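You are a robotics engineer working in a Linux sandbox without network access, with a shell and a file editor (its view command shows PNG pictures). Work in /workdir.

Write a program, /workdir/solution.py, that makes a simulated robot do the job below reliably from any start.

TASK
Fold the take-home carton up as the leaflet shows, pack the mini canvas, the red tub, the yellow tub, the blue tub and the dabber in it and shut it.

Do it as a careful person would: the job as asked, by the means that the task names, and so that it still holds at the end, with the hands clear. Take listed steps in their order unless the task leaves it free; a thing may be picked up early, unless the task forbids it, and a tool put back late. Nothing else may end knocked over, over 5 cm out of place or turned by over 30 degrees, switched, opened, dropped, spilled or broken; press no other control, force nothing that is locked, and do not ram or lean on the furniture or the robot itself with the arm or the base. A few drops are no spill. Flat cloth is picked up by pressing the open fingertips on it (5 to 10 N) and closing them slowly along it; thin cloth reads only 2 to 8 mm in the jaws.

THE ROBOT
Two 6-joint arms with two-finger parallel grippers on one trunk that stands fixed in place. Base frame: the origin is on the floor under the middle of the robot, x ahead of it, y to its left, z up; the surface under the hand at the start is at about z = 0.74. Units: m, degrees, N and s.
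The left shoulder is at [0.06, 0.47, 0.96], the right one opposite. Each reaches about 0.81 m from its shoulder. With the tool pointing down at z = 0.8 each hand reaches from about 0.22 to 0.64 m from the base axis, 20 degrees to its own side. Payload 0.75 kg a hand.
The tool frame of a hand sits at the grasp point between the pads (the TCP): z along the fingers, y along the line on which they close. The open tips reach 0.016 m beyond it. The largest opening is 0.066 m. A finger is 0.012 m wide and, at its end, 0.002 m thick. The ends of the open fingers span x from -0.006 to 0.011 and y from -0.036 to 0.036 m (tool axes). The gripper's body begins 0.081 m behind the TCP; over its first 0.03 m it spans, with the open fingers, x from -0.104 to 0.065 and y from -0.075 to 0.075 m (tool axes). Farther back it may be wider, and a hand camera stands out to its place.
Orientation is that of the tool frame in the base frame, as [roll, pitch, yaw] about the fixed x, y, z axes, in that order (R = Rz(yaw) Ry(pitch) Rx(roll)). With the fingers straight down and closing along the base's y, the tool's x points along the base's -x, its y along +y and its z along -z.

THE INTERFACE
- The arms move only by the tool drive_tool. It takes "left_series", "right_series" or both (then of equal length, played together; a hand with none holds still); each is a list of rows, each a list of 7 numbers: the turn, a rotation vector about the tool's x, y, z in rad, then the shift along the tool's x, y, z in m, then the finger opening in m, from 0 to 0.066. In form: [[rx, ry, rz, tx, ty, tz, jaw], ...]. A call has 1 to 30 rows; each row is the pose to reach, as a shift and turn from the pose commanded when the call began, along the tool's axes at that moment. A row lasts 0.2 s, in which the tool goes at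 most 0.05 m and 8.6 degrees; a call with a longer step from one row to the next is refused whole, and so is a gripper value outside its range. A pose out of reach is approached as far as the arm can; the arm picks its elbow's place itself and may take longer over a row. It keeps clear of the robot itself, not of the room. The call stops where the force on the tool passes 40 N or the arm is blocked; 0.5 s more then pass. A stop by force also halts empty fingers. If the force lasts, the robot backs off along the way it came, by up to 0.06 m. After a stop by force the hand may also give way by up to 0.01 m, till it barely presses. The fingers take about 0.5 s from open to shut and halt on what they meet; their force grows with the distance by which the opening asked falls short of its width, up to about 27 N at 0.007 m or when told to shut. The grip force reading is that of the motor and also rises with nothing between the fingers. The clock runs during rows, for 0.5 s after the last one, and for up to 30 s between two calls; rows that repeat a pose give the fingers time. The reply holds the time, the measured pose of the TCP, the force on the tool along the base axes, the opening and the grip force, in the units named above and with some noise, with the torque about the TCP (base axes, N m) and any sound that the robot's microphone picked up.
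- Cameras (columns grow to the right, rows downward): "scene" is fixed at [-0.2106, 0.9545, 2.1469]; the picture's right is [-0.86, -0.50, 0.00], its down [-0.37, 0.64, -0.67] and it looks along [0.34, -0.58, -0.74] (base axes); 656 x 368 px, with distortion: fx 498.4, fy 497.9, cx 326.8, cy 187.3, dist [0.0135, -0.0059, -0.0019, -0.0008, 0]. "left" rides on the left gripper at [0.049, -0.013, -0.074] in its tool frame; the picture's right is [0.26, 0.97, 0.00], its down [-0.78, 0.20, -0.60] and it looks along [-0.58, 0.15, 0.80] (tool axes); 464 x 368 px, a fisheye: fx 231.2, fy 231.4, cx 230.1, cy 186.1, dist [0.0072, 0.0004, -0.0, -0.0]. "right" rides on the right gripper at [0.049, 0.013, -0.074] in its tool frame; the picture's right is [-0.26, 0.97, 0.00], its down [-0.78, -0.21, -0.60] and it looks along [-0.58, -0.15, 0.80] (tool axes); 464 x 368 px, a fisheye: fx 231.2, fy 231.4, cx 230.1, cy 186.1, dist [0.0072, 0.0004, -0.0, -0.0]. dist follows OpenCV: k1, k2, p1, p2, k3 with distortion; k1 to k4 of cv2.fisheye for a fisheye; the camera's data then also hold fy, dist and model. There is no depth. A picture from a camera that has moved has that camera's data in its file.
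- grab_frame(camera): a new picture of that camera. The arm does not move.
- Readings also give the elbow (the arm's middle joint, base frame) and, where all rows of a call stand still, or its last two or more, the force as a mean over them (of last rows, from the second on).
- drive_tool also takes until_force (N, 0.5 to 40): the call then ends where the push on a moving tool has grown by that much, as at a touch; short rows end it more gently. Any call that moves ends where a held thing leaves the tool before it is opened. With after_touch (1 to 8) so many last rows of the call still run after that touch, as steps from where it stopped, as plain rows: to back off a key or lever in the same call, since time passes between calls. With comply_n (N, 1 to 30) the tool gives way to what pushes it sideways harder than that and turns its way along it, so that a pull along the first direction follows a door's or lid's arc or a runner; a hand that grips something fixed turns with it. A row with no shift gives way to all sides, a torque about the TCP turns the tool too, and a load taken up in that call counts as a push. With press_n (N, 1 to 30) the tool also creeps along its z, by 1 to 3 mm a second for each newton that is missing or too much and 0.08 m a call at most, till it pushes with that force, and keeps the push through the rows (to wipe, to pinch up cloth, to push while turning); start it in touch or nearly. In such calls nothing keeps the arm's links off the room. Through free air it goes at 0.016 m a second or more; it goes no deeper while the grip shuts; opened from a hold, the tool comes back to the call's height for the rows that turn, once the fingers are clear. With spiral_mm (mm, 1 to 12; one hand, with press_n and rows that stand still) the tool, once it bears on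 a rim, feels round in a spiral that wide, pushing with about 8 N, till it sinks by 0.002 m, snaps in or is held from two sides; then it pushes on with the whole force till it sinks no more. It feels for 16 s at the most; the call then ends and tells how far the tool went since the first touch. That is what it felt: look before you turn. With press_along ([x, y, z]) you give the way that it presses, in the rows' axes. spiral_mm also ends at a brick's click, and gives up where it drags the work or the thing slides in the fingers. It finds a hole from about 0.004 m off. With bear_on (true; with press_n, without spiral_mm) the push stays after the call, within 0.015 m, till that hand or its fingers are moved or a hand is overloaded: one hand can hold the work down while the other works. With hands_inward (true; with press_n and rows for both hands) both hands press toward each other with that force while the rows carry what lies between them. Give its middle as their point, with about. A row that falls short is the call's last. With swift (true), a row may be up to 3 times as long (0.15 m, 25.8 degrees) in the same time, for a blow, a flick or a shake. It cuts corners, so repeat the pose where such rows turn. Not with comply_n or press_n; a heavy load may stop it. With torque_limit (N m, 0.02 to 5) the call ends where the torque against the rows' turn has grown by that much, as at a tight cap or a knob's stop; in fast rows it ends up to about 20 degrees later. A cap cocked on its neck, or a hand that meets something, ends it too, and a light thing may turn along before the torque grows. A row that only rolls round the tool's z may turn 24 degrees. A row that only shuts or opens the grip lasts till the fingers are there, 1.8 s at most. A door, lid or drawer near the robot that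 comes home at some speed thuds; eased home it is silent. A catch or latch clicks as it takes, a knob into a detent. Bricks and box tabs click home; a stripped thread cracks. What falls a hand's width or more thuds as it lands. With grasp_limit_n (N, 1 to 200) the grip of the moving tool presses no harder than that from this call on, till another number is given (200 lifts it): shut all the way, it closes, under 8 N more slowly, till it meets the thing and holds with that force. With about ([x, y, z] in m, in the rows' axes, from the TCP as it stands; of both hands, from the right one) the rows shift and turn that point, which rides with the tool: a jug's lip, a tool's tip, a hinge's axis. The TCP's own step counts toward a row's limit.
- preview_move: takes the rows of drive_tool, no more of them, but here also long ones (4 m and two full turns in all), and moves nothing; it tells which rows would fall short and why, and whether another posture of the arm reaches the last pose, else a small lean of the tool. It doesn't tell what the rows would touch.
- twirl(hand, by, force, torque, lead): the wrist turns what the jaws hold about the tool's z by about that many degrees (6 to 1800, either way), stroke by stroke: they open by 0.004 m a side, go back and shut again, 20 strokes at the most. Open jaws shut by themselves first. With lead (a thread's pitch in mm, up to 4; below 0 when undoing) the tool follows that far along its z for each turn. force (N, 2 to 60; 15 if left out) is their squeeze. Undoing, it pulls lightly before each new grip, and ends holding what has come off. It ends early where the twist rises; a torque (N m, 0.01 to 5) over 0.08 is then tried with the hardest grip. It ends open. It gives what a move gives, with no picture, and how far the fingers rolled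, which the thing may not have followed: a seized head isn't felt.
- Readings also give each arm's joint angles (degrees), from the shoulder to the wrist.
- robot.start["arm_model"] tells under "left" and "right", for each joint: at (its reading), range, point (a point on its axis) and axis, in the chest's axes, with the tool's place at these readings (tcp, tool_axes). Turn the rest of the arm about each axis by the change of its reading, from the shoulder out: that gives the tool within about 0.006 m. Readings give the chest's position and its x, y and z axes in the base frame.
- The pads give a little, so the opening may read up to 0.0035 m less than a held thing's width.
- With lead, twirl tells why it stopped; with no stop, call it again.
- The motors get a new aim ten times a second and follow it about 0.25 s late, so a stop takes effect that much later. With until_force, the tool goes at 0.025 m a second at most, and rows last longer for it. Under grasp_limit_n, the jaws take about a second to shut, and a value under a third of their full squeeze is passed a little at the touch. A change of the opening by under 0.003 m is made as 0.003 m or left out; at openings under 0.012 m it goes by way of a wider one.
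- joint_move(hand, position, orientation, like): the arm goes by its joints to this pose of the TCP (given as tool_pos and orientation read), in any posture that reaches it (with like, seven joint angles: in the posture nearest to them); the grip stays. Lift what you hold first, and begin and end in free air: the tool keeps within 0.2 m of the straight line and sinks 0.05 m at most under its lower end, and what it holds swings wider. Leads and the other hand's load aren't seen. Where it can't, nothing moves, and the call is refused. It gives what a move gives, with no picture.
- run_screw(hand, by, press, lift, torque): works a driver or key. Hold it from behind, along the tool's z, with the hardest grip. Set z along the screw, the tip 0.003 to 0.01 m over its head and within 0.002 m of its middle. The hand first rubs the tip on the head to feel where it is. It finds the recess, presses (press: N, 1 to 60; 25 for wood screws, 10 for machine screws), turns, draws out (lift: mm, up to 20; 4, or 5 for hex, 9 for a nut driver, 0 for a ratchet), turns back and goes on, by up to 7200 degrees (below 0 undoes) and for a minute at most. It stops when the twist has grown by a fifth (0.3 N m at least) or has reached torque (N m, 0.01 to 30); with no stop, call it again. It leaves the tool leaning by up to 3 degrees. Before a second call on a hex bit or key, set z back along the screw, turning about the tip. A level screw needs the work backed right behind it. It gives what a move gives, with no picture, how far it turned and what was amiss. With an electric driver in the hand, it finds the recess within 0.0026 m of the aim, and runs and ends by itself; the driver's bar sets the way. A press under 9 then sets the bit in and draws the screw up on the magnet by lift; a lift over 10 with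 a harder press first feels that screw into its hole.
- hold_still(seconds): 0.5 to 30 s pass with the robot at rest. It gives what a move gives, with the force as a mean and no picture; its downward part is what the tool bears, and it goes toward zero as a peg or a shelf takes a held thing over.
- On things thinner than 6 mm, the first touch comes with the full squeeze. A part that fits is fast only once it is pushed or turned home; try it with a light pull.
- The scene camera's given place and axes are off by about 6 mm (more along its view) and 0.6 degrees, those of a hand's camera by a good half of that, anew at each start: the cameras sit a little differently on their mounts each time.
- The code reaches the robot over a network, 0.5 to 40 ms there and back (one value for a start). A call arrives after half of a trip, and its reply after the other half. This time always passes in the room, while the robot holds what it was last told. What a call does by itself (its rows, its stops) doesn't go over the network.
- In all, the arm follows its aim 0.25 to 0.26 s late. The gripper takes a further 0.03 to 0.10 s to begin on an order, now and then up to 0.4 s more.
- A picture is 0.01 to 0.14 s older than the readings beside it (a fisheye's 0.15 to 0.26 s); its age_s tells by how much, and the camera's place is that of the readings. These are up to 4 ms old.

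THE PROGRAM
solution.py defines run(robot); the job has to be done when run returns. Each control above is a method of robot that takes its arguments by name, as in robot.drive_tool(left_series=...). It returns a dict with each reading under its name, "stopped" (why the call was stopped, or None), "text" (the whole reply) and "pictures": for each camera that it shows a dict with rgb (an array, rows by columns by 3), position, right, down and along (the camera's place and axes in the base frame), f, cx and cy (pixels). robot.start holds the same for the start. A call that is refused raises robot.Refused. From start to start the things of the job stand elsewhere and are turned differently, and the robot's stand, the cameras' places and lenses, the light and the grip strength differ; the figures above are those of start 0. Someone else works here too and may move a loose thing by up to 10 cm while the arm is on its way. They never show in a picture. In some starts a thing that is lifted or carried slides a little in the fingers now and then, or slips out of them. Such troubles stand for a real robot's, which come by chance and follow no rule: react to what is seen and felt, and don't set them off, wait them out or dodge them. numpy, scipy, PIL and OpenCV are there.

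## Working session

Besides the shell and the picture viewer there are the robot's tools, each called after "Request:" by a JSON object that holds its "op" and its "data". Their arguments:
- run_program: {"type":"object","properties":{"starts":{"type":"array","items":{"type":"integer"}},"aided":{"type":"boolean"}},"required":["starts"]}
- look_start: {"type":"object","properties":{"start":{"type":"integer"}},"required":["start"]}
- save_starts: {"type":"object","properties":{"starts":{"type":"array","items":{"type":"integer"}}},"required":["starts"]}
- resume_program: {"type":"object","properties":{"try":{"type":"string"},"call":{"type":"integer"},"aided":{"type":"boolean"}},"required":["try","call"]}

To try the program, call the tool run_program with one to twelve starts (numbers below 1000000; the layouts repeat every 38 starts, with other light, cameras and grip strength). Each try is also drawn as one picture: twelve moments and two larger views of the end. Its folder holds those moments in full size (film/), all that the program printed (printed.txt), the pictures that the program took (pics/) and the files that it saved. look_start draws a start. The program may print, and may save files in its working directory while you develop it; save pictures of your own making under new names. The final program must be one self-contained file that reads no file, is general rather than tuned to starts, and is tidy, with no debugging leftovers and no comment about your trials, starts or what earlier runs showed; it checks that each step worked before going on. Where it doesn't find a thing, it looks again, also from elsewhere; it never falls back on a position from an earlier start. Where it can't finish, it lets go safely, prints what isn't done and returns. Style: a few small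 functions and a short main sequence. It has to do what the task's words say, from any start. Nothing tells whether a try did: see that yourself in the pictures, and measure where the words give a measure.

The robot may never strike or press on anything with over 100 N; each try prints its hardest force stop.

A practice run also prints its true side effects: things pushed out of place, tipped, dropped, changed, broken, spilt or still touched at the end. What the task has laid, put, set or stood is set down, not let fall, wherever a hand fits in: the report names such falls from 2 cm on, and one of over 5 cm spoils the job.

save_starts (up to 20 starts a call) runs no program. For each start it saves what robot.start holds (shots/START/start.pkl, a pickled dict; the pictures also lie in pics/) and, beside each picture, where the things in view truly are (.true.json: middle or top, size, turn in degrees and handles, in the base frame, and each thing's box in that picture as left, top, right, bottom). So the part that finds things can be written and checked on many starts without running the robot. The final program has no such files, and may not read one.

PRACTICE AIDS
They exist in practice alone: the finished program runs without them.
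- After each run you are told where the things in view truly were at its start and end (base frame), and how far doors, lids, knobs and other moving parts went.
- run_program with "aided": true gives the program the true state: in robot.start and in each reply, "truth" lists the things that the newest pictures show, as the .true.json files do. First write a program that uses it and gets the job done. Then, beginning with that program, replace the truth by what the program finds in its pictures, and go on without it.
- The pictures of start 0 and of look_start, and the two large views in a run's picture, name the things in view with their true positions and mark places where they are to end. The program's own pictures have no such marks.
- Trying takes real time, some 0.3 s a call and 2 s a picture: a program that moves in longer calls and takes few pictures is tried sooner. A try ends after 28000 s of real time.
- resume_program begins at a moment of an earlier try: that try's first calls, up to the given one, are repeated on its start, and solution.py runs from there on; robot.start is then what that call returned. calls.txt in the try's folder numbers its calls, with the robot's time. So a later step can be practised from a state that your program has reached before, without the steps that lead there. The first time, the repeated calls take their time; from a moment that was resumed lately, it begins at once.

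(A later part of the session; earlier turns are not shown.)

```bash
cd /workdir; ls; wc -l src/*.py; cat src/09_fold.py
```

```text
__pycache__
b.sh
dev
f.sh
old
pics
r.sh
runs
scratch
seg.sh
shots
sim
solution.py
src
start0
   65 src/01_geo.py
   64 src/02_kin.py
   92 src/03_model.py
   92 src/04_view.py
  135 src/05_track.py
   92 src/06_find.py
  256 src/07_rig.py
  168 src/08_plan.py
  433 src/09_fold.py
  139 src/10_pack.py
  212 src/11_job.py
 1748 total
# ---------------------------------------------------------------- Folding
# Each action first plans and yields its score; only if it is taken further does it move the arms. Before it touches the
# carton it tells the rig which crease angles it may leave behind.

CREASE_MOMENT = 170.


def moment(angle, rest):
    """What it takes, in N mm, to hold a crease at an angle."""
    return CREASE_MOMENT * np.clip((angle - rest) / (14 + max(rest, 0) / 1.5), 0, 1)


def span(name):
    return SPAN[name.rstrip('LR')]


def expect(rig, name, *angles, **others):
    rig.outcomes = [{name: angle, **others} for angle in angles]


def moved(move, row, push=STILL):
    return move @ row[0], row[1], move[:3, :3] @ row[2] + push


def swung(rig, name, row, angle, share=1., held=None):
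    """A row carried round a crease that lies on the table; the hand turns about its fingertip by a share of the angle."""
    carton, held = rig.belief.carton(), apply(row[0], TIP) if held is None else held
    point, axis = apply(carton, PANELS[name][1]), carton[:3, :3] @ PANELS[name][2]
    turn, part = rot(axis, angle), rot(axis, angle * share)
    return pose(part @ row[0][:3, :3], point + turn @ (held - point) + part @ (row[0][:3, 3] - held)), row[1], turn @ row[2]


def grip_row(st, radius, gap=0., clear=0.):
    """The fingers on both faces of a standing flap."""
    angle = st.rig.angle(st.name)
    p = (radius + clear) * way(angle)
    return st.row(0, p.real, p.imag - 1.4, gap, angle - 90)


def slide(rig, target):
    """Puts a fingertip into two opposite notches of the flat blank, and takes it over the table between them."""
    notches = {'left': ('back', -104, 54.5, 8.5, 17), 'right': ('front', 94.6, 57.7, 13, 9)}

    def row(st, out, height, force=0.):
        _, along, seat, dx, dy = notches[st.hand]
        k = st.along / along
        return st.row(0, seat + out * dx, height, 0, y=k * out * dy, push=-force * np.array([0.84, 0.54 * k, 1]))

    def stance(hand, k, beside=()):
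        def path(st): return [moved(m, row(st, 0.5, 0)) for m in (np.eye(4), target @ inv(rig.belief.carton()))]
        st = choose(rig, hand, notches[hand][0], path, [k * notches[hand][1]], (0, -12, -24, -34), (-30, -15, 0, 15, 30), 0.08, beside)
        before, after = (apply(T, TIP)[0] - rig.near_edge for T, _, _ in path(st))
        st.score -= 30 * (before < 0.01 and after > max(-0.01, before))
        return st, path(st)

    pairs = [(right, stance('left', k, rows)[0]) for k in (1, -1) for right, rows in [stance('right', k)]]
    both = max(pairs, key=lambda pair: min(st.score for st in pair))
    yield min(st.score for st in both) if max(rig.belief.angles().values()) < 25 else -np.inf
    approach(rig, {st: (row(st, 1, 0), 50) for st in both})
    rig.enter({st.hand: row(st, 1, 10) for st in both}, 0.003)
    rig.outcomes = [{}]
    rig.drive({st.hand: [row(st, 1, -2.8, 0.5), row(st, 0.5, -2.8, 1.5), row(st, 0, -2.8, 2)] for st in both})
    move = target @ inv(rig.belief.carton())
    drag = {hand: unit((move @ rig.wanted(hand) - rig.wanted(hand))[:3, 3]) for hand in HANDS}
    rig.drive({st.hand: [moved(move, row(st, 0, -2.8, 2), drag[st.hand])] for st in both}, 0.012, 2.5)
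    rig.belief = rig.belief.placed(target)
    rig.drive({st.hand: [moved(move, row(st, *at)) for at in ((0.25, -1), (0.7, 4), (0.7, 15))] for st in both})


def carry(rig, target):
    """Takes the carton by a standing side and draws it over the table."""
    def path(st):
        move, held = target @ inv(rig.belief.carton()), grip_row(st, 26)
        over = [moved(raised(m, 3), held) for m in (np.eye(4), move)] + [moved(move, held)]
        return [grip_row(st, 26, 30)], [held] * 2, over, [moved(move, grip_row(st, 26, 30, clear)) for clear in (0, 40)]

    st = max((choose(rig, hand, name, lambda st: sum(path(st), []), [along], cost=0.05) for name in ('sideL', 'sideR') if rig.angle(name) > 55
              for hand, along in (('right', 20), ('left', 45))), key=lambda st: st.score)
    yield st.score
    approach(rig, {st: (path(st)[0][0], 40)})
    first, grip, over, off = path(st)
    st.enter(first[0])
    rig.outcomes = [{}]
    rig.drive({st.hand: grip}, grasp_limit_n=16)
    rig.drive({st.hand: over}, 0.015, 3)
    rig.belief = rig.belief.placed(target)
    rig.drive({st.hand: off})


def free_edge(rig, name):
    """How far a flap's free edge is from its crease, and at what angle. The front wall's is that of its lip."""
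    parts = ('front', 'top', 'inner') if name == 'front' else (name,)
    edge = sum(span(part) * way(rig.angle(*parts[:k + 1])) for k, part in enumerate(parts))
    return abs(edge), np.angle(edge, deg=True)


def edge_row(st, angle, overlap=0., inward=0., up=0., down=0., back=0., lift=0.):
    """The outer finger against a flap's cut edge, with the tip by overlap below it. inward and up push in the flap's axes."""
    edge = (free_edge(st.rig, st.name)[0] - 1.4j) * way(max(0, angle))
    push = (-inward + 1j * up) * way(angle) - 1j * down
    x = edge.real + back + overlap * np.tan(np.radians(max(-12, angle - 90)))
    return st.row(1, x, edge.imag - 1.4 - overlap + lift, 62, push=np.array([push.real, 0, push.imag]))


def start_flap(rig, name, hand, alongs, hold):
    """Lifts a flat flap by the friction of a fingertip on its cut edge, so that it stays a little off the table."""
    length = free_edge(rig, name)[0]
    push = np.clip(370 / length, 5.5, 8.5) + rig.tried['start_flap'] % 3

    def rise(st, *angles): return [edge_row(st, angle, 0, push, moment(angle, 0) / length) for angle in angles]

    team = Team(rig, hand, name, lambda st: rise(st, 0, 22, 45), alongs, hold, tilts=(-7,), leans=(-16, -8, 0, 8, 16), cost=0.5)
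    yield team.score
    st = team.worker
    team.begin(edge_row(st, 0, back=5, lift=5), reading=29)
    st.enter(edge_row(st, 0, back=7, lift=6))
    st.look()
    st.enter(edge_row(st, 0, back=5, lift=4))
    expect(rig, name, 2, 10, 20)
    team.work([edge_row(st, 0, down=down, back=back) for down, back in ((3.5, 4), (7, 3))])
    team.work([edge_row(st, 0, 0, share * push, 0, 7, back) for share, back in ((0, -1), (0.7, 0), (1, 0), (1, 0))], tag='edge')
    team.work([edge_row(st, 0, 0, push, 0, 3.5)] + rise(st, 1, 4, 9, 16, 24, 33, 42, 44, 44), tag='up')
    team.work([edge_row(st, 25, 0, 0.7 * push), edge_row(st, 18, back=4), edge_row(st, 18, back=14)])


def scoop(rig, name, hand, alongs, hold):
    """Gets under a started flap's edge and stands it up."""
    team = Team(rig, hand, name, lambda st: [edge_row(st, angle, angle / 8) for angle in (0, 45, 98)], alongs, hold,
                tilts=(-7,), leans=(-25, -16, -8, 0, 8, 16, 25), cost=0.3)
    yield min(team.score, next(lay(rig, name, hand, alongs, hold))) if name == 'sideR' else team.score
    st, (length, start) = team.worker, free_edge(rig, name)
    under = np.clip(length * sind(start) - 1, 0, 13)

    def at(angle, load=1., more=0., **place):
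        inward = np.interp(angle, [25, 45, 70, 90], [7, 5, 2, 0]) * (48 / length) ** 0.5 + more
        return edge_row(st, angle, np.interp(angle, [52, 85], [under, 13]), load * inward, load * moment(angle, start) / length, **place)

    team.begin(at(start, 0, back=5, lift=5))
    st.enter(at(start, 0, back=6, lift=3))
    expect(rig, name, start, 14, 28, 45, 58)
    team.work([at(start, 0, back=4), at(start, 0, back=-1), at(start), at(start + 2), at(start + 6)], tag='edge')
    more = 0.
    for angles in np.array_split(steps(start + 11, max(start + 20, 56), 6), 2):
        more = np.clip(more + 0.6 * (norm(team.arm.push) - 1.8 * team.arm.grip), -1, 4)
        team.work([at(angle, more=more) for angle in angles], tag='scoop')
    team.work([at(angle) for angle in (*steps(angles[-1] + 7, 98, 8), 98)], 4, tag='scoop')
    rig.wait(1.5)
    team.work([st.row(1, 12, length - 6, 62), st.row(1, length / 2, length + 14, 62), st.row(1, length + 8, length + 10, 62)])


def lay(rig, name, hand, alongs, hold):
    """Presses a raised flap right over with the back of the shut fingers, so that it springs back to about upright."""
    length, top = span(name), min(150, 141 + 3 * rig.tried['lay']) if name.startswith('side') else 172

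    def path(st, start):
        def at(angle, load=1., back=0., lift=0.):
            tilt = np.clip((angle - 80) / 2, max(st.tilt, -12), 18)
            face = max(angle, 112 + tilt)
            p = (length - 1.4j) * way(angle) - np.interp(angle, [90, 130], [17, 9]) * way(face) + 2.2 * sind(face)
            force = load * moment(angle, start) / length / cosd(face - angle) * np.interp(angle, [125, 135], [1, 1.25])
            return st.row(-1, p.real + back, p.imag - 1.4 + lift, 0, tilt - st.tilt, force * np.array([-sind(face), 0, cosd(face)]))
        return at(start, 0, 8), [at(angle) for angle in (*steps(start, top, 11), top)], [at(130, 0.4), at(95, 0), at(85, 0, 6, 25)]

    team = Team(rig, hand, name, lambda st: path(st, 50)[1], alongs, hold, tilts=(-10, 0))
    yield team.score
    team.begin(path(team.worker, rig.angle(name))[0])
    first, over, back = path(team.worker, rig.angle(name))
    team.worker.enter(first)
    ears = {ear + name[-1]: -4 for ear in ('fear', 'bear') if name.startswith('side')}
    expect(rig, name, 8, 45, 65, 82, 98, **ears)
    team.work(over, 4, tag='lay')
    rig.wait(3.5)
    team.work(back)


def fold_ear(rig, name, hand, height=21):
    """The inner finger walks an ear round its crease, then the jaws press it toward the side wall."""
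    side, tight = 'side' + name[-1], name.startswith('bear') or rig.tried['fold_ear']
    along = 93.3 if name.startswith('bear') else -93.3
    on = Y * np.sign(along) * (1 if name[-1] == 'R' else -1)

    def path(st):
        wall, start = rig.angle(side), rig.angle(name)
        up, out = np.array([cosd(wall), 0, sind(wall)]), np.array([sind(wall), 0, -cosd(wall)])

        def at(angle, load=1., lift=0.):
            radius, face = np.interp(angle, [0, 70, 130], [47, 39, 37]), cosd(angle) * out + sind(angle) * on
            p = (height + lift) * up + radius * (cosd(angle) * on - sind(angle) * out) + face * (1.4 + st.bulge(-1, -face, 44 - height))
            force = -load * 0.3 * moment(angle, start) / radius * (face if angle < 95 else 1.3 * on)
            return st.row(-1, p[0], p[2] - 1.4, np.clip(4 - p @ out + np.interp(angle, [70, 110], [15, 0]), 12, 66), push=force, y=p[1])

        inside, gap = height * up - 5 * out, 7 if tight else 16.5
        pinch = st.row(-1, inside[0] + 7 - gap, inside[2] - 1.4, gap, y=-31 * on[1], jaw=0 if tight else gap)
        return [at(start - 14, 0)] + [at(angle) for angle in steps(start, 135, 13)], [pinch] * 2, [at(135, 0.7), at(110, 0.3), at(80, 0), at(75, 0, 35)]

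    def prop(st): return 1.4 + st.bulge(1, X, 46 / cosd(st.lean)) - 47 * cosd(84)

    team = Team(rig, hand, side, lambda st: sum(path(st)[:2], []), [along], (side, [-k * along for k in (0.6, 0.35, 0.8)], prop), (0, -15, 12),
                tilts=(-15, -8, 0), leans=(-42, *LEANS, 42))
    yield team.score
    team.begin(path(team.worker)[0][0])
    around, pinch, back = path(team.worker)
    team.worker.enter(around[0])
    expect(rig, name, -8, 20, 45, 68, 88, **{side: rig.angle(side)})
    team.work(around[1:], 6, tag=name)
    for _ in range(4):
        team.work(pinch, grasp_limit_n=16, tag='pinch')
        if team.arm.gap < pinch[0][1] + 0.002 or team.arm.grip > 12:
            break
    if tight:
        rig.wait(1.5)
    team.work(back)


def crease_lip(rig):
    """Takes the lip of the half raised front wall by its faces, pushes the wall down on the table by it and bends it over."""
    def path(st):
        def at(wall, lip, gap=0., clear=0., down=0., tilt=None):
            p = (SPAN['front'] - 2) * way(wall) + clear * way(wall + lip)
            return st.row(0, p.real, p.imag - 1.4, gap, (wall + lip - 90 if tilt is None else tilt) - st.tilt, -down * Z)
        wall, lip, end = rig.angle('front'), rig.angle('top', 'inner'), st.tilt + 90
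        first = max(wall + lip, 60)
        around = [at(wall, lip, 50, clear, tilt=first - 90) for clear in (64, 0)]
        bend = [at(angle, first - angle, down=4) for angle in np.linspace(wall, 8, 5)] + [at(7, angle - 7, down=5) for angle in np.linspace(first, end, 5)]
        return (around, [at(wall, lip, tilt=first - 90)] * 2, bend,
                [at(8, 0.7 * end, down=4)] + [at(32, 0.52 * end, *off) for off in ((0, 0), (44, 0), (44, 58))])

    st = max((choose(rig, hand, 'front', lambda st: sum(path(st), []), [0], (26, 18), (0, -8, 8, -18, 18)) for hand in HANDS), key=lambda st: st.score)
    yield st.score
    approach(rig, {st: (path(st)[0][0], 10)})
    (over, first), grip, bend, off = path(st)
    st.enter(over)
    st.enter(first)
    rig.outcomes = [dict(front=front, top=top, inner=inner) for front, top, inner in ((16, 52, 2), (16, 28, 2), (16, 75, 2), (38, 52, 2), (40, 5, 2))]
    rig.drive({st.hand: grip}, grasp_limit_n=14)
    rig.state('grip', st.hand) #dev
    rig.drive({st.hand: bend[:5]})
    rig.state('down', st.hand) #dev
    rig.drive({st.hand: bend[5:]})
    rig.state('bend', st.hand) #dev
    rig.wait(3)
    rig.drive({st.hand: off})


def raised_row(row, mm):
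    return raised(row[0], mm), *row[1:]


def lip_row(st, wall, lip, overlap, tilt, gap, inward=0., down=0., back=0.):
    """The inner fingertip on the outside of what hangs on a wall (the front's lip or the lid), by overlap short of its end.
    The outer one stands by gap behind the wall; with no gap the fingers are shut."""
    top, length = (SPAN['top'], SPAN['inner']) if st.name == 'front' else (0, SPAN['lid'])
    edge, slope = SPAN[st.name] * way(wall) + top * way(wall + lip / 2) + (length - 1.4j) * way(wall + lip), max(wall + lip, 112 + tilt)
    p = edge - min(overlap, (edge.imag - 2) / max(sind(slope), 0.01)) * way(slope) + back
    gap = 0 if gap is None else np.clip(gap + (1.4 + (p * way(-wall)).imag) / sind(wall - tilt), 0, 64)
    return st.row(-1, p.real, p.imag - 1.4, gap, tilt, np.array([-inward, 0, -down]))


# Arguments of lip_row: wall, lip, overlap, tilt, gap, inward, down.
RAISE = [(30, 20, 22, -45, None, 0.5, 0), (55, 12, 22, -45, None, 0.5, 0), (72, 10, 30, -48, None, 0.5, 0), (78, 10, 100, -50, None, 0.5, 0)]
OVER = [(88, 12, 100, -50, None, 1.5, 0), (89, 26, 100, -48, None, 1.5, 0.5), (90, 38, 100, -45, None, 1.5, 1)]
TRAY = dict.fromkeys(('sideL', 'sideR', 'fearL', 'fearR', 'front', 'top', 'inner'), 90)
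CLOSED = dict.fromkeys(('bearL', 'bearR', 'back', 'lid', 'wingL', 'wingR', 'flap'), 90)


def wall_row(st, angle, load=1., back=0.):
    """The shut fingers behind the top of the front wall."""
    top = (SPAN['front'] - 1.4j) * way(angle)
    p = top - min(11, top.imag - 2) * way(max(angle, 66)) + back
    force = load * moment(angle, st.rig.angle('front')) / 42 * 1j * way(max(angle, 55))
    return st.row(-1, p.real, p.imag - 1.4, 0, -46, np.array([force.real, 0, force.imag]))


def roll_path(st):
    """The inner finger turns the lip over, the outer one stands the wall up, and the inner one rolls the lip down and hooks its edge."""
    def at(wall, lip, gap, load=1., back=0.):
        overlap, tilt, inward, down = (np.interp(wall + lip, [100, 148, 170, 197, 215], column)
                                       for column in ([19, 19, 21, 25, 17], [-44, -56, -42, -18, -6], [1, 3, 0, 0, 1], [0, 1.5, 4, 7, 6]))
        return lip_row(st, wall, lip, overlap, tilt, gap, load * inward, load * down, back)

    wall, lip = max(32, st.rig.angle('front')), st.rig.angle('top', 'inner')
    if lip < 135:
        rows = [at(wall, lip, 30, 0, back) for back in (-12j * way(wall + lip), 0)]
        rows += [at(angle, lip + more, gap) for angle, more, gap in ((58, 8, 26), (68, 16, 18), (76, 20, 9), (83, 16, 0), (88, 14, 0)) if angle > wall]
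        rows += [at(89, angle, 0) for angle in (66, 80, 93, 108, 125) if angle > lip + 18]
    else:
        rows = [st.row(-1, -38, z, 50) for z in (60, 28)]
    return rows + [st.row(-1, -29.6, z, 31, push=np.array([-1, 0, -down]), jaw=30) for z, down in ((20, 6), (10, 6), (1, 4), (0, 3))]


def roll_front(rig):
    """Stands the front wall up, rolls it over the ears and squeezes it till its tabs click into their slots."""
    team = Team(rig, 'right', 'front', roll_path, [0], ('front', [0, -20, 20, -40, 40], 150), later=TRAY, leans=(-18, -8, 0, 8))
    yield team.score
    st, arm = team.worker, team.arm
    def astride(z, gap, down=0.): return st.row(0, -3.4, z, gap, push=-down * Z)
    def squeeze(jaw): team.work([st.row(1, 1.4, 0, max(9.6, arm.gap * 1000 - 3), push=-2 * Z, jaw=jaw)] * 2, grasp_limit_n=200, tag=f'jaw {jaw:.1f}')

    team.begin(roll_path(st)[0])
    if rig.angle('front') < 32:
        wall, lip = rig.angle('front'), dict(top=rig.angle('top'), inner=rig.angle('inner'))
        rig.drive({st.hand: [raised_row(wall_row(st, wall, 0, 40), 40)]})
        st.enter(wall_row(st, wall, 0, 14))
        expect(rig, 'front', 16, 30, 44, **lip)
        team.work([wall_row(st, angle) for angle in (*steps(wall, 88, 10), 88)], 4, tag='wall')
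        rig.wait(2)
        team.work([wall_row(st, 60, 0), wall_row(st, 45, 0, 15), raised_row(wall_row(st, 45, 0, 20), 50)])
        st.look(guesses=rig.outcomes, shift=0.005)
    first, *over = roll_path(st)
    st.enter(first)
    rig.outcomes = [TRAY] + [dict(zip(('front', 'top', 'inner'), angles)) for angles in ((80, 75, 65), (60, 60, 45), (50, 40, 20), (30, 15, 8), (10, 0, 0))]
    team.work(over, 2, tag='over')
    team.work([st.row(1, 1.4, 0, jaw, push=-2 * Z) for jaw in (25, 20, 16)], tag='pinch')
    while arm.gap > 0.0091 and arm.jaw > 0.002:
        squeeze(arm.jaw * 1000 - 3.1)
    for jaw in min(8.6, arm.gap * 1000) + np.array([0.4, -2.8, 0.4]):
        squeeze(jaw)
    team.work([astride(0, 14, 2), astride(0, 24, 2), astride(4, 24), astride(50, 30), astride(85, 66)], tag='up')
    st.look(guesses=rig.outcomes, shift=0.005)
    if rig.angle('front', 'top', 'inner') > 250:
        st.enter(astride(58, 0))
        team.work([astride(49, 0, 4)])
        bear(rig, st.hand, 30)
        team.work([astride(50, 0), astride(60, 0)])


def lift_lid(rig, top=48):
    """Takes the lid's flap and lifts the lid by it, so that it stays off the table."""
    def path(st):
        up = [swung(rig, 'back', grip_row(st, 20), angle, 0.55) for angle in (*np.linspace(4, top, 9), 0.7 * top, 0.4 * top)]
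        return [grip_row(st, 20, 30)], [grip_row(st, 20)] * 2, up, [swung(rig, 'back', grip_row(st, 20, 34, clear), 0.4 * top, 0.55) for clear in (0, 0, 50)]

    team = Team(rig, 'left', 'flap', lambda st: sum(path(st), []), [0], ('sideL', [-30, -10], 91))
    yield team.score
    team.begin(path(team.worker)[0][0], reading=18)
    first, grip, up, off = path(team.worker)
    team.worker.enter(first[0])
    rig.outcomes = [dict(back=back, lid=lid, flap=rig.angle('flap')) for back, lid in ((0, 0), (10, -2), (5, 12), (20, 0))]
    team.work(grip, grasp_limit_n=12, tag='grip')
    team.work(up, tag='lid')
    team.work(off)


def lid_path(st):
    """The shut fingers get under the lid's end, raise it, and slide down its outside."""
    wall, lid = st.rig.angle('back'), st.rig.angle('lid')
    behind_flap = 18 + SPAN['flap'] * max(0, cosd(wall + lid + st.rig.angle('flap')))
    rows = [lip_row(st, wall, lid, 22, -45, None, back=back) for back in (behind_flap, 0)]
    return rows + [lip_row(st, *row) for row in RAISE if row[0] + row[1] > wall + lid + 8] + [lip_row(st, *row) for row in OVER]


def raise_back(rig):
    """Stands the back wall up against its ears, starts the lid's crease, and lets both come back as far as they will."""
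    team = Team(rig, 'left', 'back', lid_path, [0], ('sideL', [-30, -10], 91), later=dict(back=90, lid=40), leans=(0, *LEANS))
    yield team.score
    st = team.worker
    team.begin(lid_path(st)[0], 50, 18)
    first, *rows = lid_path(st)
    st.enter(first)
    rig.outcomes = [dict(back=back, lid=lid) for back, lid in ((48, 14), (35, 20), (40, 0), (20, 15), (8, 35), (10, 0))]
    team.work(rows, 3, tag='raise')
    rig.wait(2.5)
    team.work([lip_row(st, *at, -45, None) for at in ((75, 25, 90), (55, 12, 40))] + [st.row(-1, 190, 170, 0, -45), st.row(-1, 190, 240, 0, -35)])


def wing_row(st, back, lid, wing, push=0., clear=0., lead=0.):
    """The shut fingertips on the outside of the lid's wing, on the side where the hand stands."""
    p = SPAN['back'] * way(back) + (140 + 24j * sind(wing)) * way(back + lid) - lead
    x = np.interp(wing, [70, 90], [SPAN['wing'], 24]) * cosd(wing) + np.interp(wing, [70, 90], [3, 0]) - 1.4 + clear
    return st.row(0, x, p.imag - 1.4, 0, push=np.array([-push, 0, 0]), y=(96.5 + p.real) * (1 if st.name == 'sideR' else -1))


def tuck_wings(rig):
    """Both hands press the wings in from the sides, and bring the lid down by them till they are inside the tray.
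    There they spring out against the sides, which is what keeps the lid shut."""
    def path(st):
        back, lid, wing = rig.angle('back'), rig.angle('lid'), min(84, rig.angle('wing' + st.name[-1]))
        start = back, min(lid, 24)
        squeeze = [wing_row(st, back, lid, wing, 0, clear) for clear in (16, 2)]
        squeeze += [wing_row(st, *start, wing + (86 - wing) * t, 4.5 * t) for t in (0.2, 0.5, 0.8, 1, 1)]
        swing = [wing_row(st, *angles, 86, 4.5, lead=lead) for *angles, lead in np.linspace((*start, 0), (90, 24, 2), 6)[1:]]
        swing += [wing_row(st, 90, lid, 93, 6.8, lead=lead) for lid, lead in ((26, 3), (28, 3), (36, 4), (46, 4), (56, 4), (64, 3), (71, 3), (76, 2), (77, 2))]
        return squeeze, swing, [wing_row(st, 90, 77, 90, push, clear) for push, clear in ((3, 1), (0, 6), (0, 26))]

    def stance(hand, side): return choose(rig, hand, side, lambda st: sum(path(st), []), [0], (-28,), (-42, *LEANS, 0, 42), 0.05, later=dict(back=90, lid=76))
    both = max(([stance(hand, side) for hand, side in zip(HANDS, sides)] for sides in itertools.permutations(('sideL', 'sideR'))), key=lambda both: min(st.score for st in both))
    yield min(st.score for st in both)
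    approach(rig, {st: (path(st)[0][0], 45) for st in both})
    paths = {st.hand: path(st) for st in both}
    rig.enter({hand: squeeze[0] for hand, (squeeze, _, _) in paths.items()})
    rig.outcomes = [dict(back=88, lid=74, wingL=87, wingR=87)] + [dict(back=back, lid=lid, wingL=wing, wingR=wing) for back, lid, wing in ((80, 62, 70), (52, 35, 52), (50, 12, 52))]
    rig.drive({hand: squeeze[1:] for hand, (squeeze, _, _) in paths.items()})
    rig.state('squeeze', *HANDS, both=1) #dev
    for part in (slice(0, 3), slice(3, 7), slice(7, 9), slice(9, 12), slice(12, 14)):
        for arm in rig.arm.values():
            arm.catch_up(0.6, 1.5)
        rig.drive({hand: swing[part] for hand, (_, swing, _) in paths.items()})
        rig.state('swing', *HANDS, both=1) #dev
    rig.wait(3)
    rig.drive({hand: off for hand, (_, _, off) in paths.items()})
    rig.state('off', *HANDS, both=1) #dev


def shut(rig):
    """The left hand presses the lid home, while the right one keeps its flap clear of the front wall."""
    def on_lid(st, lid, down=0., inward=0., clear=0.): return raised_row(lip_row(st, 90, lid, 62, -28, None, inward, down), clear)

    def on_flap(st, lid, flap, push=0.):
        p = SPAN['lid'] * way(90 - lid) - 193 + 46.6j + (22 + 3.5j) * way(90 - lid - flap)
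        return st.row(1, p.real, p.imag, 0, -48, -push * X)

    front = choose(rig, 'right', 'front', lambda st: [on_flap(st, 68, 60), on_flap(st, 82, 105)], [0], leans=(-18, -8, 0, 8, 18))
    back = choose(rig, 'left', 'back', lambda st: [on_lid(st, 60), on_lid(st, 91)], [0], leans=(0, *LEANS))
    yield min(front.score, back.score)
    approach(rig, {front: (on_flap(front, 68, 60), 20), back: (on_lid(back, rig.angle('back', 'lid') - 90), 40)})
    lid, rest = rig.angle('back', 'lid') - 90, rig.angle('flap')
    rig.enter({'left': on_lid(back, lid, clear=10), 'right': on_flap(front, min(lid, 76), rest - 30)})
    rig.outcomes = [CLOSED, {**CLOSED, 'lid': 77}] + [dict(back=angle, lid=angle, wingL=wing, wingR=wing) for angle, wing in ((75, 85), (52, 52))]
    if lid < 79:
        rig.drive({'left': [on_lid(back, angle, 3) for angle in (lid, max(lid, 71))]})
        rig.arm['left'].catch_up()
        rig.state('over', 'left') #dev
        for angles in ((71, rest - 8, 0), (71, rest, 0), (72, 110, 2)), ((75, 110, 2), (78, 107, 1.5)), ((80, 105, 1.5), (82, 103, 1)):
            rig.drive({'right': [on_flap(front, *at) for at in angles], 'left': [on_lid(back, at[0], 3, at[2]) for at in angles]})
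            rig.state('tuck', 'right', 'left', both=1) #dev
        rig.drive({'right': [raised_row(on_flap(front, 80, 80), 3), raised_row(on_flap(front, 78, 40), 12)]})
    rig.drive({'left': [on_lid(back, 86, 4, 1), on_lid(back, 91, 5, 2), on_lid(back, 91, 7, 3)]})
    rig.state('home', 'left') #dev
    rig.wait(5)
    rig.drive({'left': [on_lid(back, 90, 1), on_lid(back, 90, clear=15)]})
    rig.state('off', 'left') #dev
```

```bash
cd /workdir; cat src/11_job.py src/08_plan.py
```

```text
# ---------------------------------------------------------------- The job

GOOD, MOVE_COST, HOPELESS = 4, 2.5, -14

# For each flap: the hand that folds it, its place along the crease, places for the other hand, and how far inside that one holds.
FLAPS = dict(sideR=('right', -15, [0, 15], 134), sideL=('right', -15, [0, 15], 134),
             wingL=('left', 250, [0, -15], 128), wingR=('left', 250, [0, -15], 128),
             flap=('left', 0, [0, -20, 20], 145), front=('right', 0, [0, -20, 20], 140))


def stand(rig, name):
    """The next action toward standing a flap up."""
    hand, along, beside, inside = FLAPS[name]
    angle, height = rig.angle(name), free_edge(rig, name)[0] * sind(free_edge(rig, name)[1])
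    if angle > 38:
        apart = np.sign(beside[-1]) * (name != 'flap')
        return lay(rig, name, hand, along - apart * np.array([30, 45, 10]), (name, along + apart * np.array([55, 35, 75]), inside - 20 * abs(apart)))
    scoops_ahead = rig.tried['scoop'] - rig.tried['start_flap']
    action = start_flap if height < (8 if scoops_ahead > 1 else 4 if scoops_ahead > -2 else 2) else scoop
    return action(rig, name, hand, [along], (name, along + np.array(beside), inside))


def turn_in(rig, name):
    return fold_ear(rig, name, 'right' if name.startswith('fear') else 'left')


def make_front(rig, name):
    wall, lip = rig.angle(name), rig.angle('top', 'inner')
    if wall + lip < 36:
        return stand(rig, name)
    return crease_lip(rig) if lip < 42 - 6 * rig.tried['crease_lip'] else roll_front(rig)


def make_back(rig, name):
    return lift_lid(rig) if rig.angle(name, 'lid') < 5 and rig.tried['lift_lid'] < 2 + rig.tried['raise_back'] else raise_back(rig)


def close_lid(rig, name):
    return shut(rig) if rig.angle('back', name) > 140 and min(rig.angle('wingL'), rig.angle('wingR')) > 72 else tuck_wings(rig)


def rolled(rig, name): return min(258, rig.angle(name, 'top', 'inner')) + 5 * min(1, rig.clicks)
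def packed(rig, name): return name in rig.things and in_carton(rig, rig.things[name])
def closed(rig, name): return min(rig.angle('back', name) - 90, rig.angle('back') + 4, rig.angle('flap') + 25)


# A step takes actions till its progress reaches aim, or after some repeats least. It is taken up again if its progress
# falls below keep before its stage is over. home is where the carton best lies for it.
Step = collections.namedtuple('Step', 'what name action progress aim least keep home')
STAGES = [[*(Step('the sides', name, stand, Rig.angle, 75, 69, 60, (0.39, -0.11, 5)) for name in ('sideR', 'sideL')),
           *(Step('the ears', name, turn_in, Rig.angle, 65, 55, 45, (0.385, -0.07, 6)) for name in ('fearR', 'fearL')),
           *(Step('the ears', name, turn_in, Rig.angle, 84, 76, 0, (0.385, -0.07, 6)) for name in ('bearR', 'bearL')),
           Step('the front wall', 'front', make_front, rolled, 262, 257, 0, (0.4, -0.08, 0))],
          [*(Step('the wings', name, stand, Rig.angle, 36, 32, 25, (0.385, -0.15, 0)) for name in ('wingL', 'wingR')),
           Step('the flap', 'flap', stand, Rig.angle, 90, 82, 70, (0.385, -0.15, 0)),
           *(Step('the back wall', name, turn_in, Rig.angle, 80, 74, 70, (0.385, -0.085, 0)) for name in ('bearR', 'bearL'))],
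          [Step('the back wall', 'back', make_back, Rig.angle, 36, 26, 0, (0.385, -0.085, 0))],
          [Step('the ' + name, name, pack, packed, 1, 1, 1, (0.385, -0.085, 0)) for name in PLACES],
          [Step('the lid', 'lid', close_lid, closed, 85, 83, 0, (0.39, -0.02, 40))]]


def survey(rig):
    """Finds the blank, the table's edge and the boards."""
    views = views_from(rig, STATIONS[1]) + views_from(rig, STATIONS[0])
    for hand, camera in rig.camera.items():
        camera.tint = table_tint([view for view in views if view.hand == hand])
    T = find(views[:2], carton_shape({}), np.array([0.43, -0.1, TABLE_Z]), 0.2, range(-48, 49, 4), 0.005)[1]
    rig.belief = rig.belief.placed(T)
    if not rig.adopt(views, [rig.belief]):
        recover(rig)
    rig.near_edge, rig.far_edge = table_edge(views), max(rig.far_edge, rig.belief.points()[:, 0].max() + 0.01)
    for view in views[2:]:
        score, T = find([view], [('board', BOARD)], [0.48, 0, TABLE_Z] + 0.41 * OUTWARD[view.hand], 0.22, range(0, 180, 6), 0.004)
        print(f' board {score:.2f}', T[:2, 3].round(3), round(yaw_of(T)), 'edge', round(rig.near_edge, 3)) #dev
        rig.boards += [T] * int(score > 0.25)


def suspected(rig, T):
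    """The states in which the last action may have left a carton that lies at about T."""
    loose = rig.belief.placed(T, 0.008).guessing(rig.belief.angles(), 2.5).guessing(rig.locked, 1.5)
    return [loose.guessing(outcome) for outcome in (*filter(None, rig.outcomes), {})]


def recover(rig):
    """Gets both hands clear, and finds the carton again from one station after another."""
    rig.retreat()
    for station in STATIONS[1:] + STATIONS[:1]:
        try:
            views, was = views_from(rig, station), rig.belief.carton()
        except Upset:
            rig.retreat()
            continue
        T = find(views, carton_shape(rig.belief.angles()), was[:3, 3], 0.15, yaw_of(was) + np.arange(-48, 49, 4), 0.005)[1]
        if rig.adopt(views, suspected(rig, was) + suspected(rig, T)):
            return
    raise GaveUp("the carton can't be made out")


def review(rig):
    """Lifts the hands off the carton and looks at what has become of it."""
    for hand in sorted(HANDS, key=lambda hand: norm(rig.arm[hand].push)):
        rig.withdraw([hand])
    views = rig.views(HANDS)
    if not rig.adopt(views, suspected(rig, rig.belief.carton())):
        raise Upset('the carton does not look as expected')
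    before = rig.belief.angles() #dev
    rig.belief = rig.belief.mended(views, rig.locked)
    for n in HINGES: abs(before[n] - rig.angle(n)) > 6 and print('MENDED', n, round(before[n]), round(rig.angle(n)), rig.truth.get(n, {}).get('now')) #dev


def perform(rig, plan):
    rig.doing = plan.__name__
    try:
        next(plan, None)
        if rig.outcomes:
            review(rig)
    except Upset as why:
        print('UPSET', rig.robot.n, why) #dev
        recover(rig)
    rig.report() #dev
    rig.tried[rig.doing] += 1
    rig.outcomes = []


def rating(rig, plan):
    rig.doing = plan.__name__
    return next(plan)


def move_carton(rig, target):
    return (carry if max(rig.angle('sideL'), rig.angle('sideR')) > 55 else slide)(rig, target)


def better_place(rig, step, score):
    """A free place near the step's home where its next action would go clearly better than here, if there is one."""
    real, here = rig.belief, rig.belief.carton()
    card, home = apply(inv(here), real.points()[::5]), np.array([max(step.home[0], rig.near_edge + 0.09), *step.home[1:]])
    def at(cell): return on_table(*home + np.multiply(cell, [0.02, 0.02, 10]))
    def free(T): return rig.off_boards(apply(T, card)) > 6 and T[0, 3] > rig.near_edge + 0.05 and apply(T, card)[:, 0].max() < rig.far_edge

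    cells = [cell for cell in itertools.product(range(-2, 4), range(-5, 6), range(-3, 4)) if free(at(cell)) and free(between(here, at(cell), 0.6))]
    values, best = {}, (0, 0, 0)
    while cells and len(values) < 10 and values.get(best, -np.inf) < GOOD:
        cell = min(cells, key=lambda cell: norm(np.subtract(cell, best)) + 0.3 * norm(cell))
        cells.remove(cell)
        rig.belief = real.placed(at(cell))
        value, rig.belief = rating(rig, step.action(rig, step.name)), real
        values[cell] = min(value, rating(rig, move_carton(rig, at(cell))) + GOOD) if value > score + MOVE_COST else value
        best = max(values, key=values.get)
    print(f' here {score:.1f};', *(f'{cell} {value:.1f}'.replace(', ', ',') for cell, value in values.items())) #dev
    return at(best) if values.get(best, -np.inf) > score + MOVE_COST else None


def attempt(rig, step):
    """Takes a step's next action, after moving the carton if the arms can't do it well where it lies."""
    for may_move in (True, True, False):
        mark(rig, step) #dev
        plan = step.action(rig, step.name)
        score = rating(rig, plan)
        target = better_place(rig, step, score) if may_move and score < GOOD - MOVE_COST else None
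        if target is None:
            break
        move = move_carton(rig, target)
        rating(rig, move)
        print('MOVE', move.__name__, target[:2, 3].round(3), round(yaw_of(target))) #dev
        perform(rig, move)
    if score < HOPELESS:
        raise GaveUp(f'the hands have no way to get at {step.what}')
    print('ACT', step.name, plan.__name__, round(score, 1)) #dev
    perform(rig, plan)


def work_through(rig, stage):
    """Works at the first step of a stage that is not done, or has come undone, till none is left."""
    tried = collections.defaultdict(collections.Counter)
    while True:
        step = next((step for step in stage if step.progress(rig, step.name) < rig.bars.get(step, step.aim)), None)
        rig.bars.update({done: done.keep for done in stage[:stage.index(step) if step else None]})
        if step is None:
            return
        rig.tried = tried[step]
        if rig.tried['attempts'] >= 20:
            raise GaveUp(f'{step.what} failed time after time')
        rig.tried['attempts'] += 1
        attempt(rig, step)
        rig.bars[step] = np.interp(rig.tried[rig.doing], [1, 3], [step.aim, step.least])


def stand_back(rig):
    """Puts back whatever is still held, and parks the hands."""
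    try:
        for hand, arm in rig.arm.items():
            if arm.load:
                rig.travel({hand: raised(arm.load.taken_at, 50)})
                set_down(rig, hand, arm.load.taken_at)
        rig.withdraw()
        rig.travel({})
    except Upset:
        rig.retreat()


def run(robot):
    rig = Rig(robot)
    try:
        survey(rig)
        for stage in STAGES:
            work_through(rig, stage)
            rig.locked = TRAY
    except (GaveUp, Upset) as why:
        to_do = (step.what for stage in STAGES for step in stage if rig.bars.get(step) != step.keep)
        print(f'Stopped: {why}. Not done:', ', '.join(dict.fromkeys(to_do)))
    stand_back(rig)
# ---------------------------------------------------------------- Choosing how the hands stand

LEANS = (-30, -18, -8, 8, 18, 30)
EARS = ('fearR', 'fearL', 'bearR', 'bearL')


class Stance:
    """A hand astride a crease. Places are in mm: x outward from the crease, y along it, z up from the parent panel.
    The hand leans along the crease and tilts across it; side says which finger is the outer one."""

    def __init__(self, rig, hand, name, along, lean, tilt, side):
        self.rig, self.hand, self.name, self.along, self.lean, self.tilt, self.side = rig, hand, name, along, lean, tilt, side
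        self.key, self.frame, self.score = (rig.doing, hand, name, lean, side), None, -np.inf

    def locate(self, panels):
        parent, point, axis, _ = PANELS[self.name]
        out = np.cross(Z, axis)
        self.frame = panels[NAMES.index(parent)] @ pose(np.column_stack([out, -axis, Z]), point + abs(axis) * self.along / 1000 + Z * CARD / 2)

    def look(self, **doubts):
        self.rig.check(self.hand, **doubts)
        self.locate(self.rig.belief.frames())

    def enter(self, row):
        self.rig.enter({self.hand: row})

    def axes(self, tilt=0.):
        return rot(Y, -self.tilt - tilt) @ rot(X, self.lean) @ downward(self.side * X)

    def row(self, finger, x, z, gap, tilt=0., push=STILL, y=0., jaw=None):
        """Puts the inner (-1) or outer (1) fingertip, or their middle (0), at a place; tilt leans the wrist inward."""
        R = self.axes(tilt)
        corner = TIP + [-0.0049 * np.clip(R[2, 0] * 12, -1, 1), finger * self.side * gap / 2000, 0]
        return self.frame @ pose(R, np.array([x, y, z]) / 1000 - R @ corner), max(0, gap if jaw is None else jaw) / 1000, self.frame[:3, :3] @ push

    def bulge(self, finger, toward, depth):
        """How far the finger's last stretch stands out from its tip in a direction."""
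        R = self.axes()
        foot = 3.7 - 4.9 * np.clip(R[2, 0] * 12, -1, 1)
        corners = [(x - foot, finger * self.side * y, -d) for d in (0, depth) for x in (-1.2 - .346 * d, 8.6 + .209 * d) for y in (.092 * d, 2.2 + .406 * d)]
        return (corners @ R.T @ toward).max()


def some(rows):
    return [rows[k] for k in sorted({round(k) for k in np.linspace(0, len(rows) - 1, 6)})]


def strained(hand, row):
    """The pose that has to be commanded for a row's push."""
    q = solve(hand, row[0])
    return chain(hand, q + row[2] @ jacobian(hand, q)[3:, :6] / STIFFNESS)[0]


def ease(hand, rows):
    """A score for how far these rows keep the arm from its limits; it is good above 4 and doubtful below 0."""
    play = comfort(hand, [row[0] for row in rows])
    return min(15, play, 4 * play - 9)


def finger_room(rig, T, gap, card):
    """The least distance in mm from the fingers to the boards, the robot's stand and some points of the card."""
    tips, shanks = fingertips(T, gap), fingertips(shifted(T, -0.07 * T[:3, 2]), gap + 0.04)
    stand = self_room(np.vstack([tips, shanks]), np.array([0.006, 0.006, 0.03, 0.03]), ())
    return min(rig.off_boards(tips) - 6, stand, 1000 * norm(card[:, None] - apply(T, [-0.025 * Z, -0.045 * Z])).min(initial=1) - 15)


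def choose(rig, hand, name, path, alongs, tilts=(0,), leans=LEANS, cost=0.12, beside=(), later=None, clear_of=()):
    """The stance in which a path leaves the arm the most play, beside the other hand's rows and with the fingers clear of some panels.
    Early places and tilts, small leans and untried stances are preferred."""
    panels, hurdles = rig.belief.frames(), rig.belief.guessing(later or {}).frames()
    card = rig.belief.points()[np.isin(EDGE_PANEL, [NAMES.index(panel) for panel in clear_of])]
    commanded = [balls(other(hand), strained(other(hand), row)) for row in beside]
    beside, best, bar = [balls(other(hand), row[0]) for row in beside], None, -np.inf
    for along, tilt, lean, side in itertools.product(alongs, tilts, sorted(leans, key=abs), (1, -1)):
        stance = Stance(rig, hand, name, along, lean, tilt, side)
        price, stale = cost * abs(lean) + min(2, 20 * cost) * tilts.index(tilt) + abs(along - alongs[0]) / 20, 2 * min(2, rig.tried[stance.key])
        if 15 - price - stale < bar:
            continue
        stance.locate(panels)
        rows = path(stance)
        price += abs(solve(hand, rows[0][0]) - rig.arm[hand].q).max() / 100
        stance.score = ease(hand, rows) - price
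        for row in some(rows):
            if stance.score - stale > bar:
                room = min(rig.room(hand, row[0], hurdles, beside), finger_room(rig, *row[:2], card), self_room(*balls(hand, strained(hand, row)), commanded) + 8)
                stance.score = min(stance.score, room / 2 - price)
        if stance.score - stale > bar:
            best, bar = stance, stance.score - stale
    return best


def approach(rig, places):
    """Brings the open hands over the first rows of their stances, by so many mm, and checks the carton from there."""
    rig.tried.update(stance.key for stance in places)
    print(' stances', *[f'{s.name} {s.hand[0]} along {s.along:.0f} lean {s.lean} tilt {s.tilt} side {s.side} score {s.score:.1f};' for s in places]) #dev
    rig.travel({stance.hand: rig.above(row[0], height) for stance, (row, height) in places.items()})
    rig.check(*(stance.hand for stance in places))
    for stance in places:
        stance.locate(rig.belief.frames())


def bear(rig, hand, reading):
    """Presses down where a hand stands till the arm's force reading is about that."""
    arm = rig.arm[hand]
    for _ in range(4):
        force = max(2, norm(arm.push))
        more = np.clip(0.6 * (reading - norm(arm.force)), -3, min(7, 22 - force))
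        if abs(more) < 1.5:
            break
        rig.drive({hand: [(None, arm.jaw, -(force + more) * Z)]})


def brace(row, force):
    """The holding hand's push against the working hand's row."""
    return -force * Z - 0.55 * row[2] * [1, 1, 0]


class Team:
    """One hand works at a crease while the shut fingertips of the other hold the carton down on the table.
    hold gives a crease, places along it and a distance inside it for that hand."""

    def __init__(self, rig, hand, name, path, alongs, hold, hold_tilts=(0, 15, -15, 30, -30, 42, -42), later=None, **ranges):
        self.rig, self.hand, self.arm, self.force = rig, hand, rig.arm[hand], 0.
        self.inside = hold[2] if callable(hold[2]) else lambda stance: hold[2]

        def worker(beside): return choose(rig, hand, name, path, alongs, beside=beside, later=later, **ranges)

        def holder(rows, beside):
            push = brace(max(rows, key=lambda row: norm(row[2][:2])), 10)
            def spot(stance): return [(*stance.row(1, -self.inside(stance), 0, 0)[:2], push)]
            stance = choose(rig, other(hand), hold[0], spot, hold[1], hold_tilts, (-42, -30, -15, 0, 15, 30, 42), 0.03, beside, later, EARS)
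            return stance, spot(stance)

        def worse(pair): return min(stance.score for stance in pair)

        alone, pairs = path(worker(())), []
        for beside in (some(alone), ()):
            if not pairs or worse(pairs[0]) < 4:
                first = worker(holder(alone, beside)[1])
                second, spot = holder(path(first), some(path(first)))
                pairs.append((first if first.score > 5 else worker(spot), second))
        self.worker, self.holder = max(pairs, key=worse)
        self.score = min(self.worker.score, self.holder.score, 500 * (apply(self.held()[0], TIP)[0] - rig.near_edge - 0.006))

    def held(self, height=0., force=0.):
        return self.holder.row(1, -self.inside(self.holder), height, 0, push=-force * Z)

    def begin(self, row, height=40, reading=25):
        """Brings the working hand over its first row, presses the carton down and looks where that has left it."""
        rig, hand = self.rig, self.holder.hand
        approach(rig, {self.worker: (row, height), self.holder: (self.held(), 65)})
        rig.drive({hand: [self.held(35), self.held(8), self.held(0, 4)]}, jaws_first=True, grasp_limit_n=200)
        if (rig.tool(hand) - self.held()[0])[2, 3] > 0.009:
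            raise Upset('the holding hand has landed on an edge')
        bear(rig, hand, reading)
        self.force = norm(rig.arm[hand].push)
        self.worker.look(shift=0.006)

    def work(self, rows, every=99, tag='', **options):
        """Drives the working hand under load, so many rows at a time, and braces the carton against it."""
        for k in range(0, len(rows), every):
            if k and norm(self.arm.force) < 22:
                self.arm.catch_up(0.7, 3)
            part = rows[k:k + every]
            braced = [(None, 0, brace(row, self.force)) for row in part]
            self.rig.drive({self.hand: part, self.holder.hand: braced}, **options)
            if tag: self.rig.state(tag, self.hand, self.holder.hand) #dev
        self.arm.trim = np.zeros(6)
```

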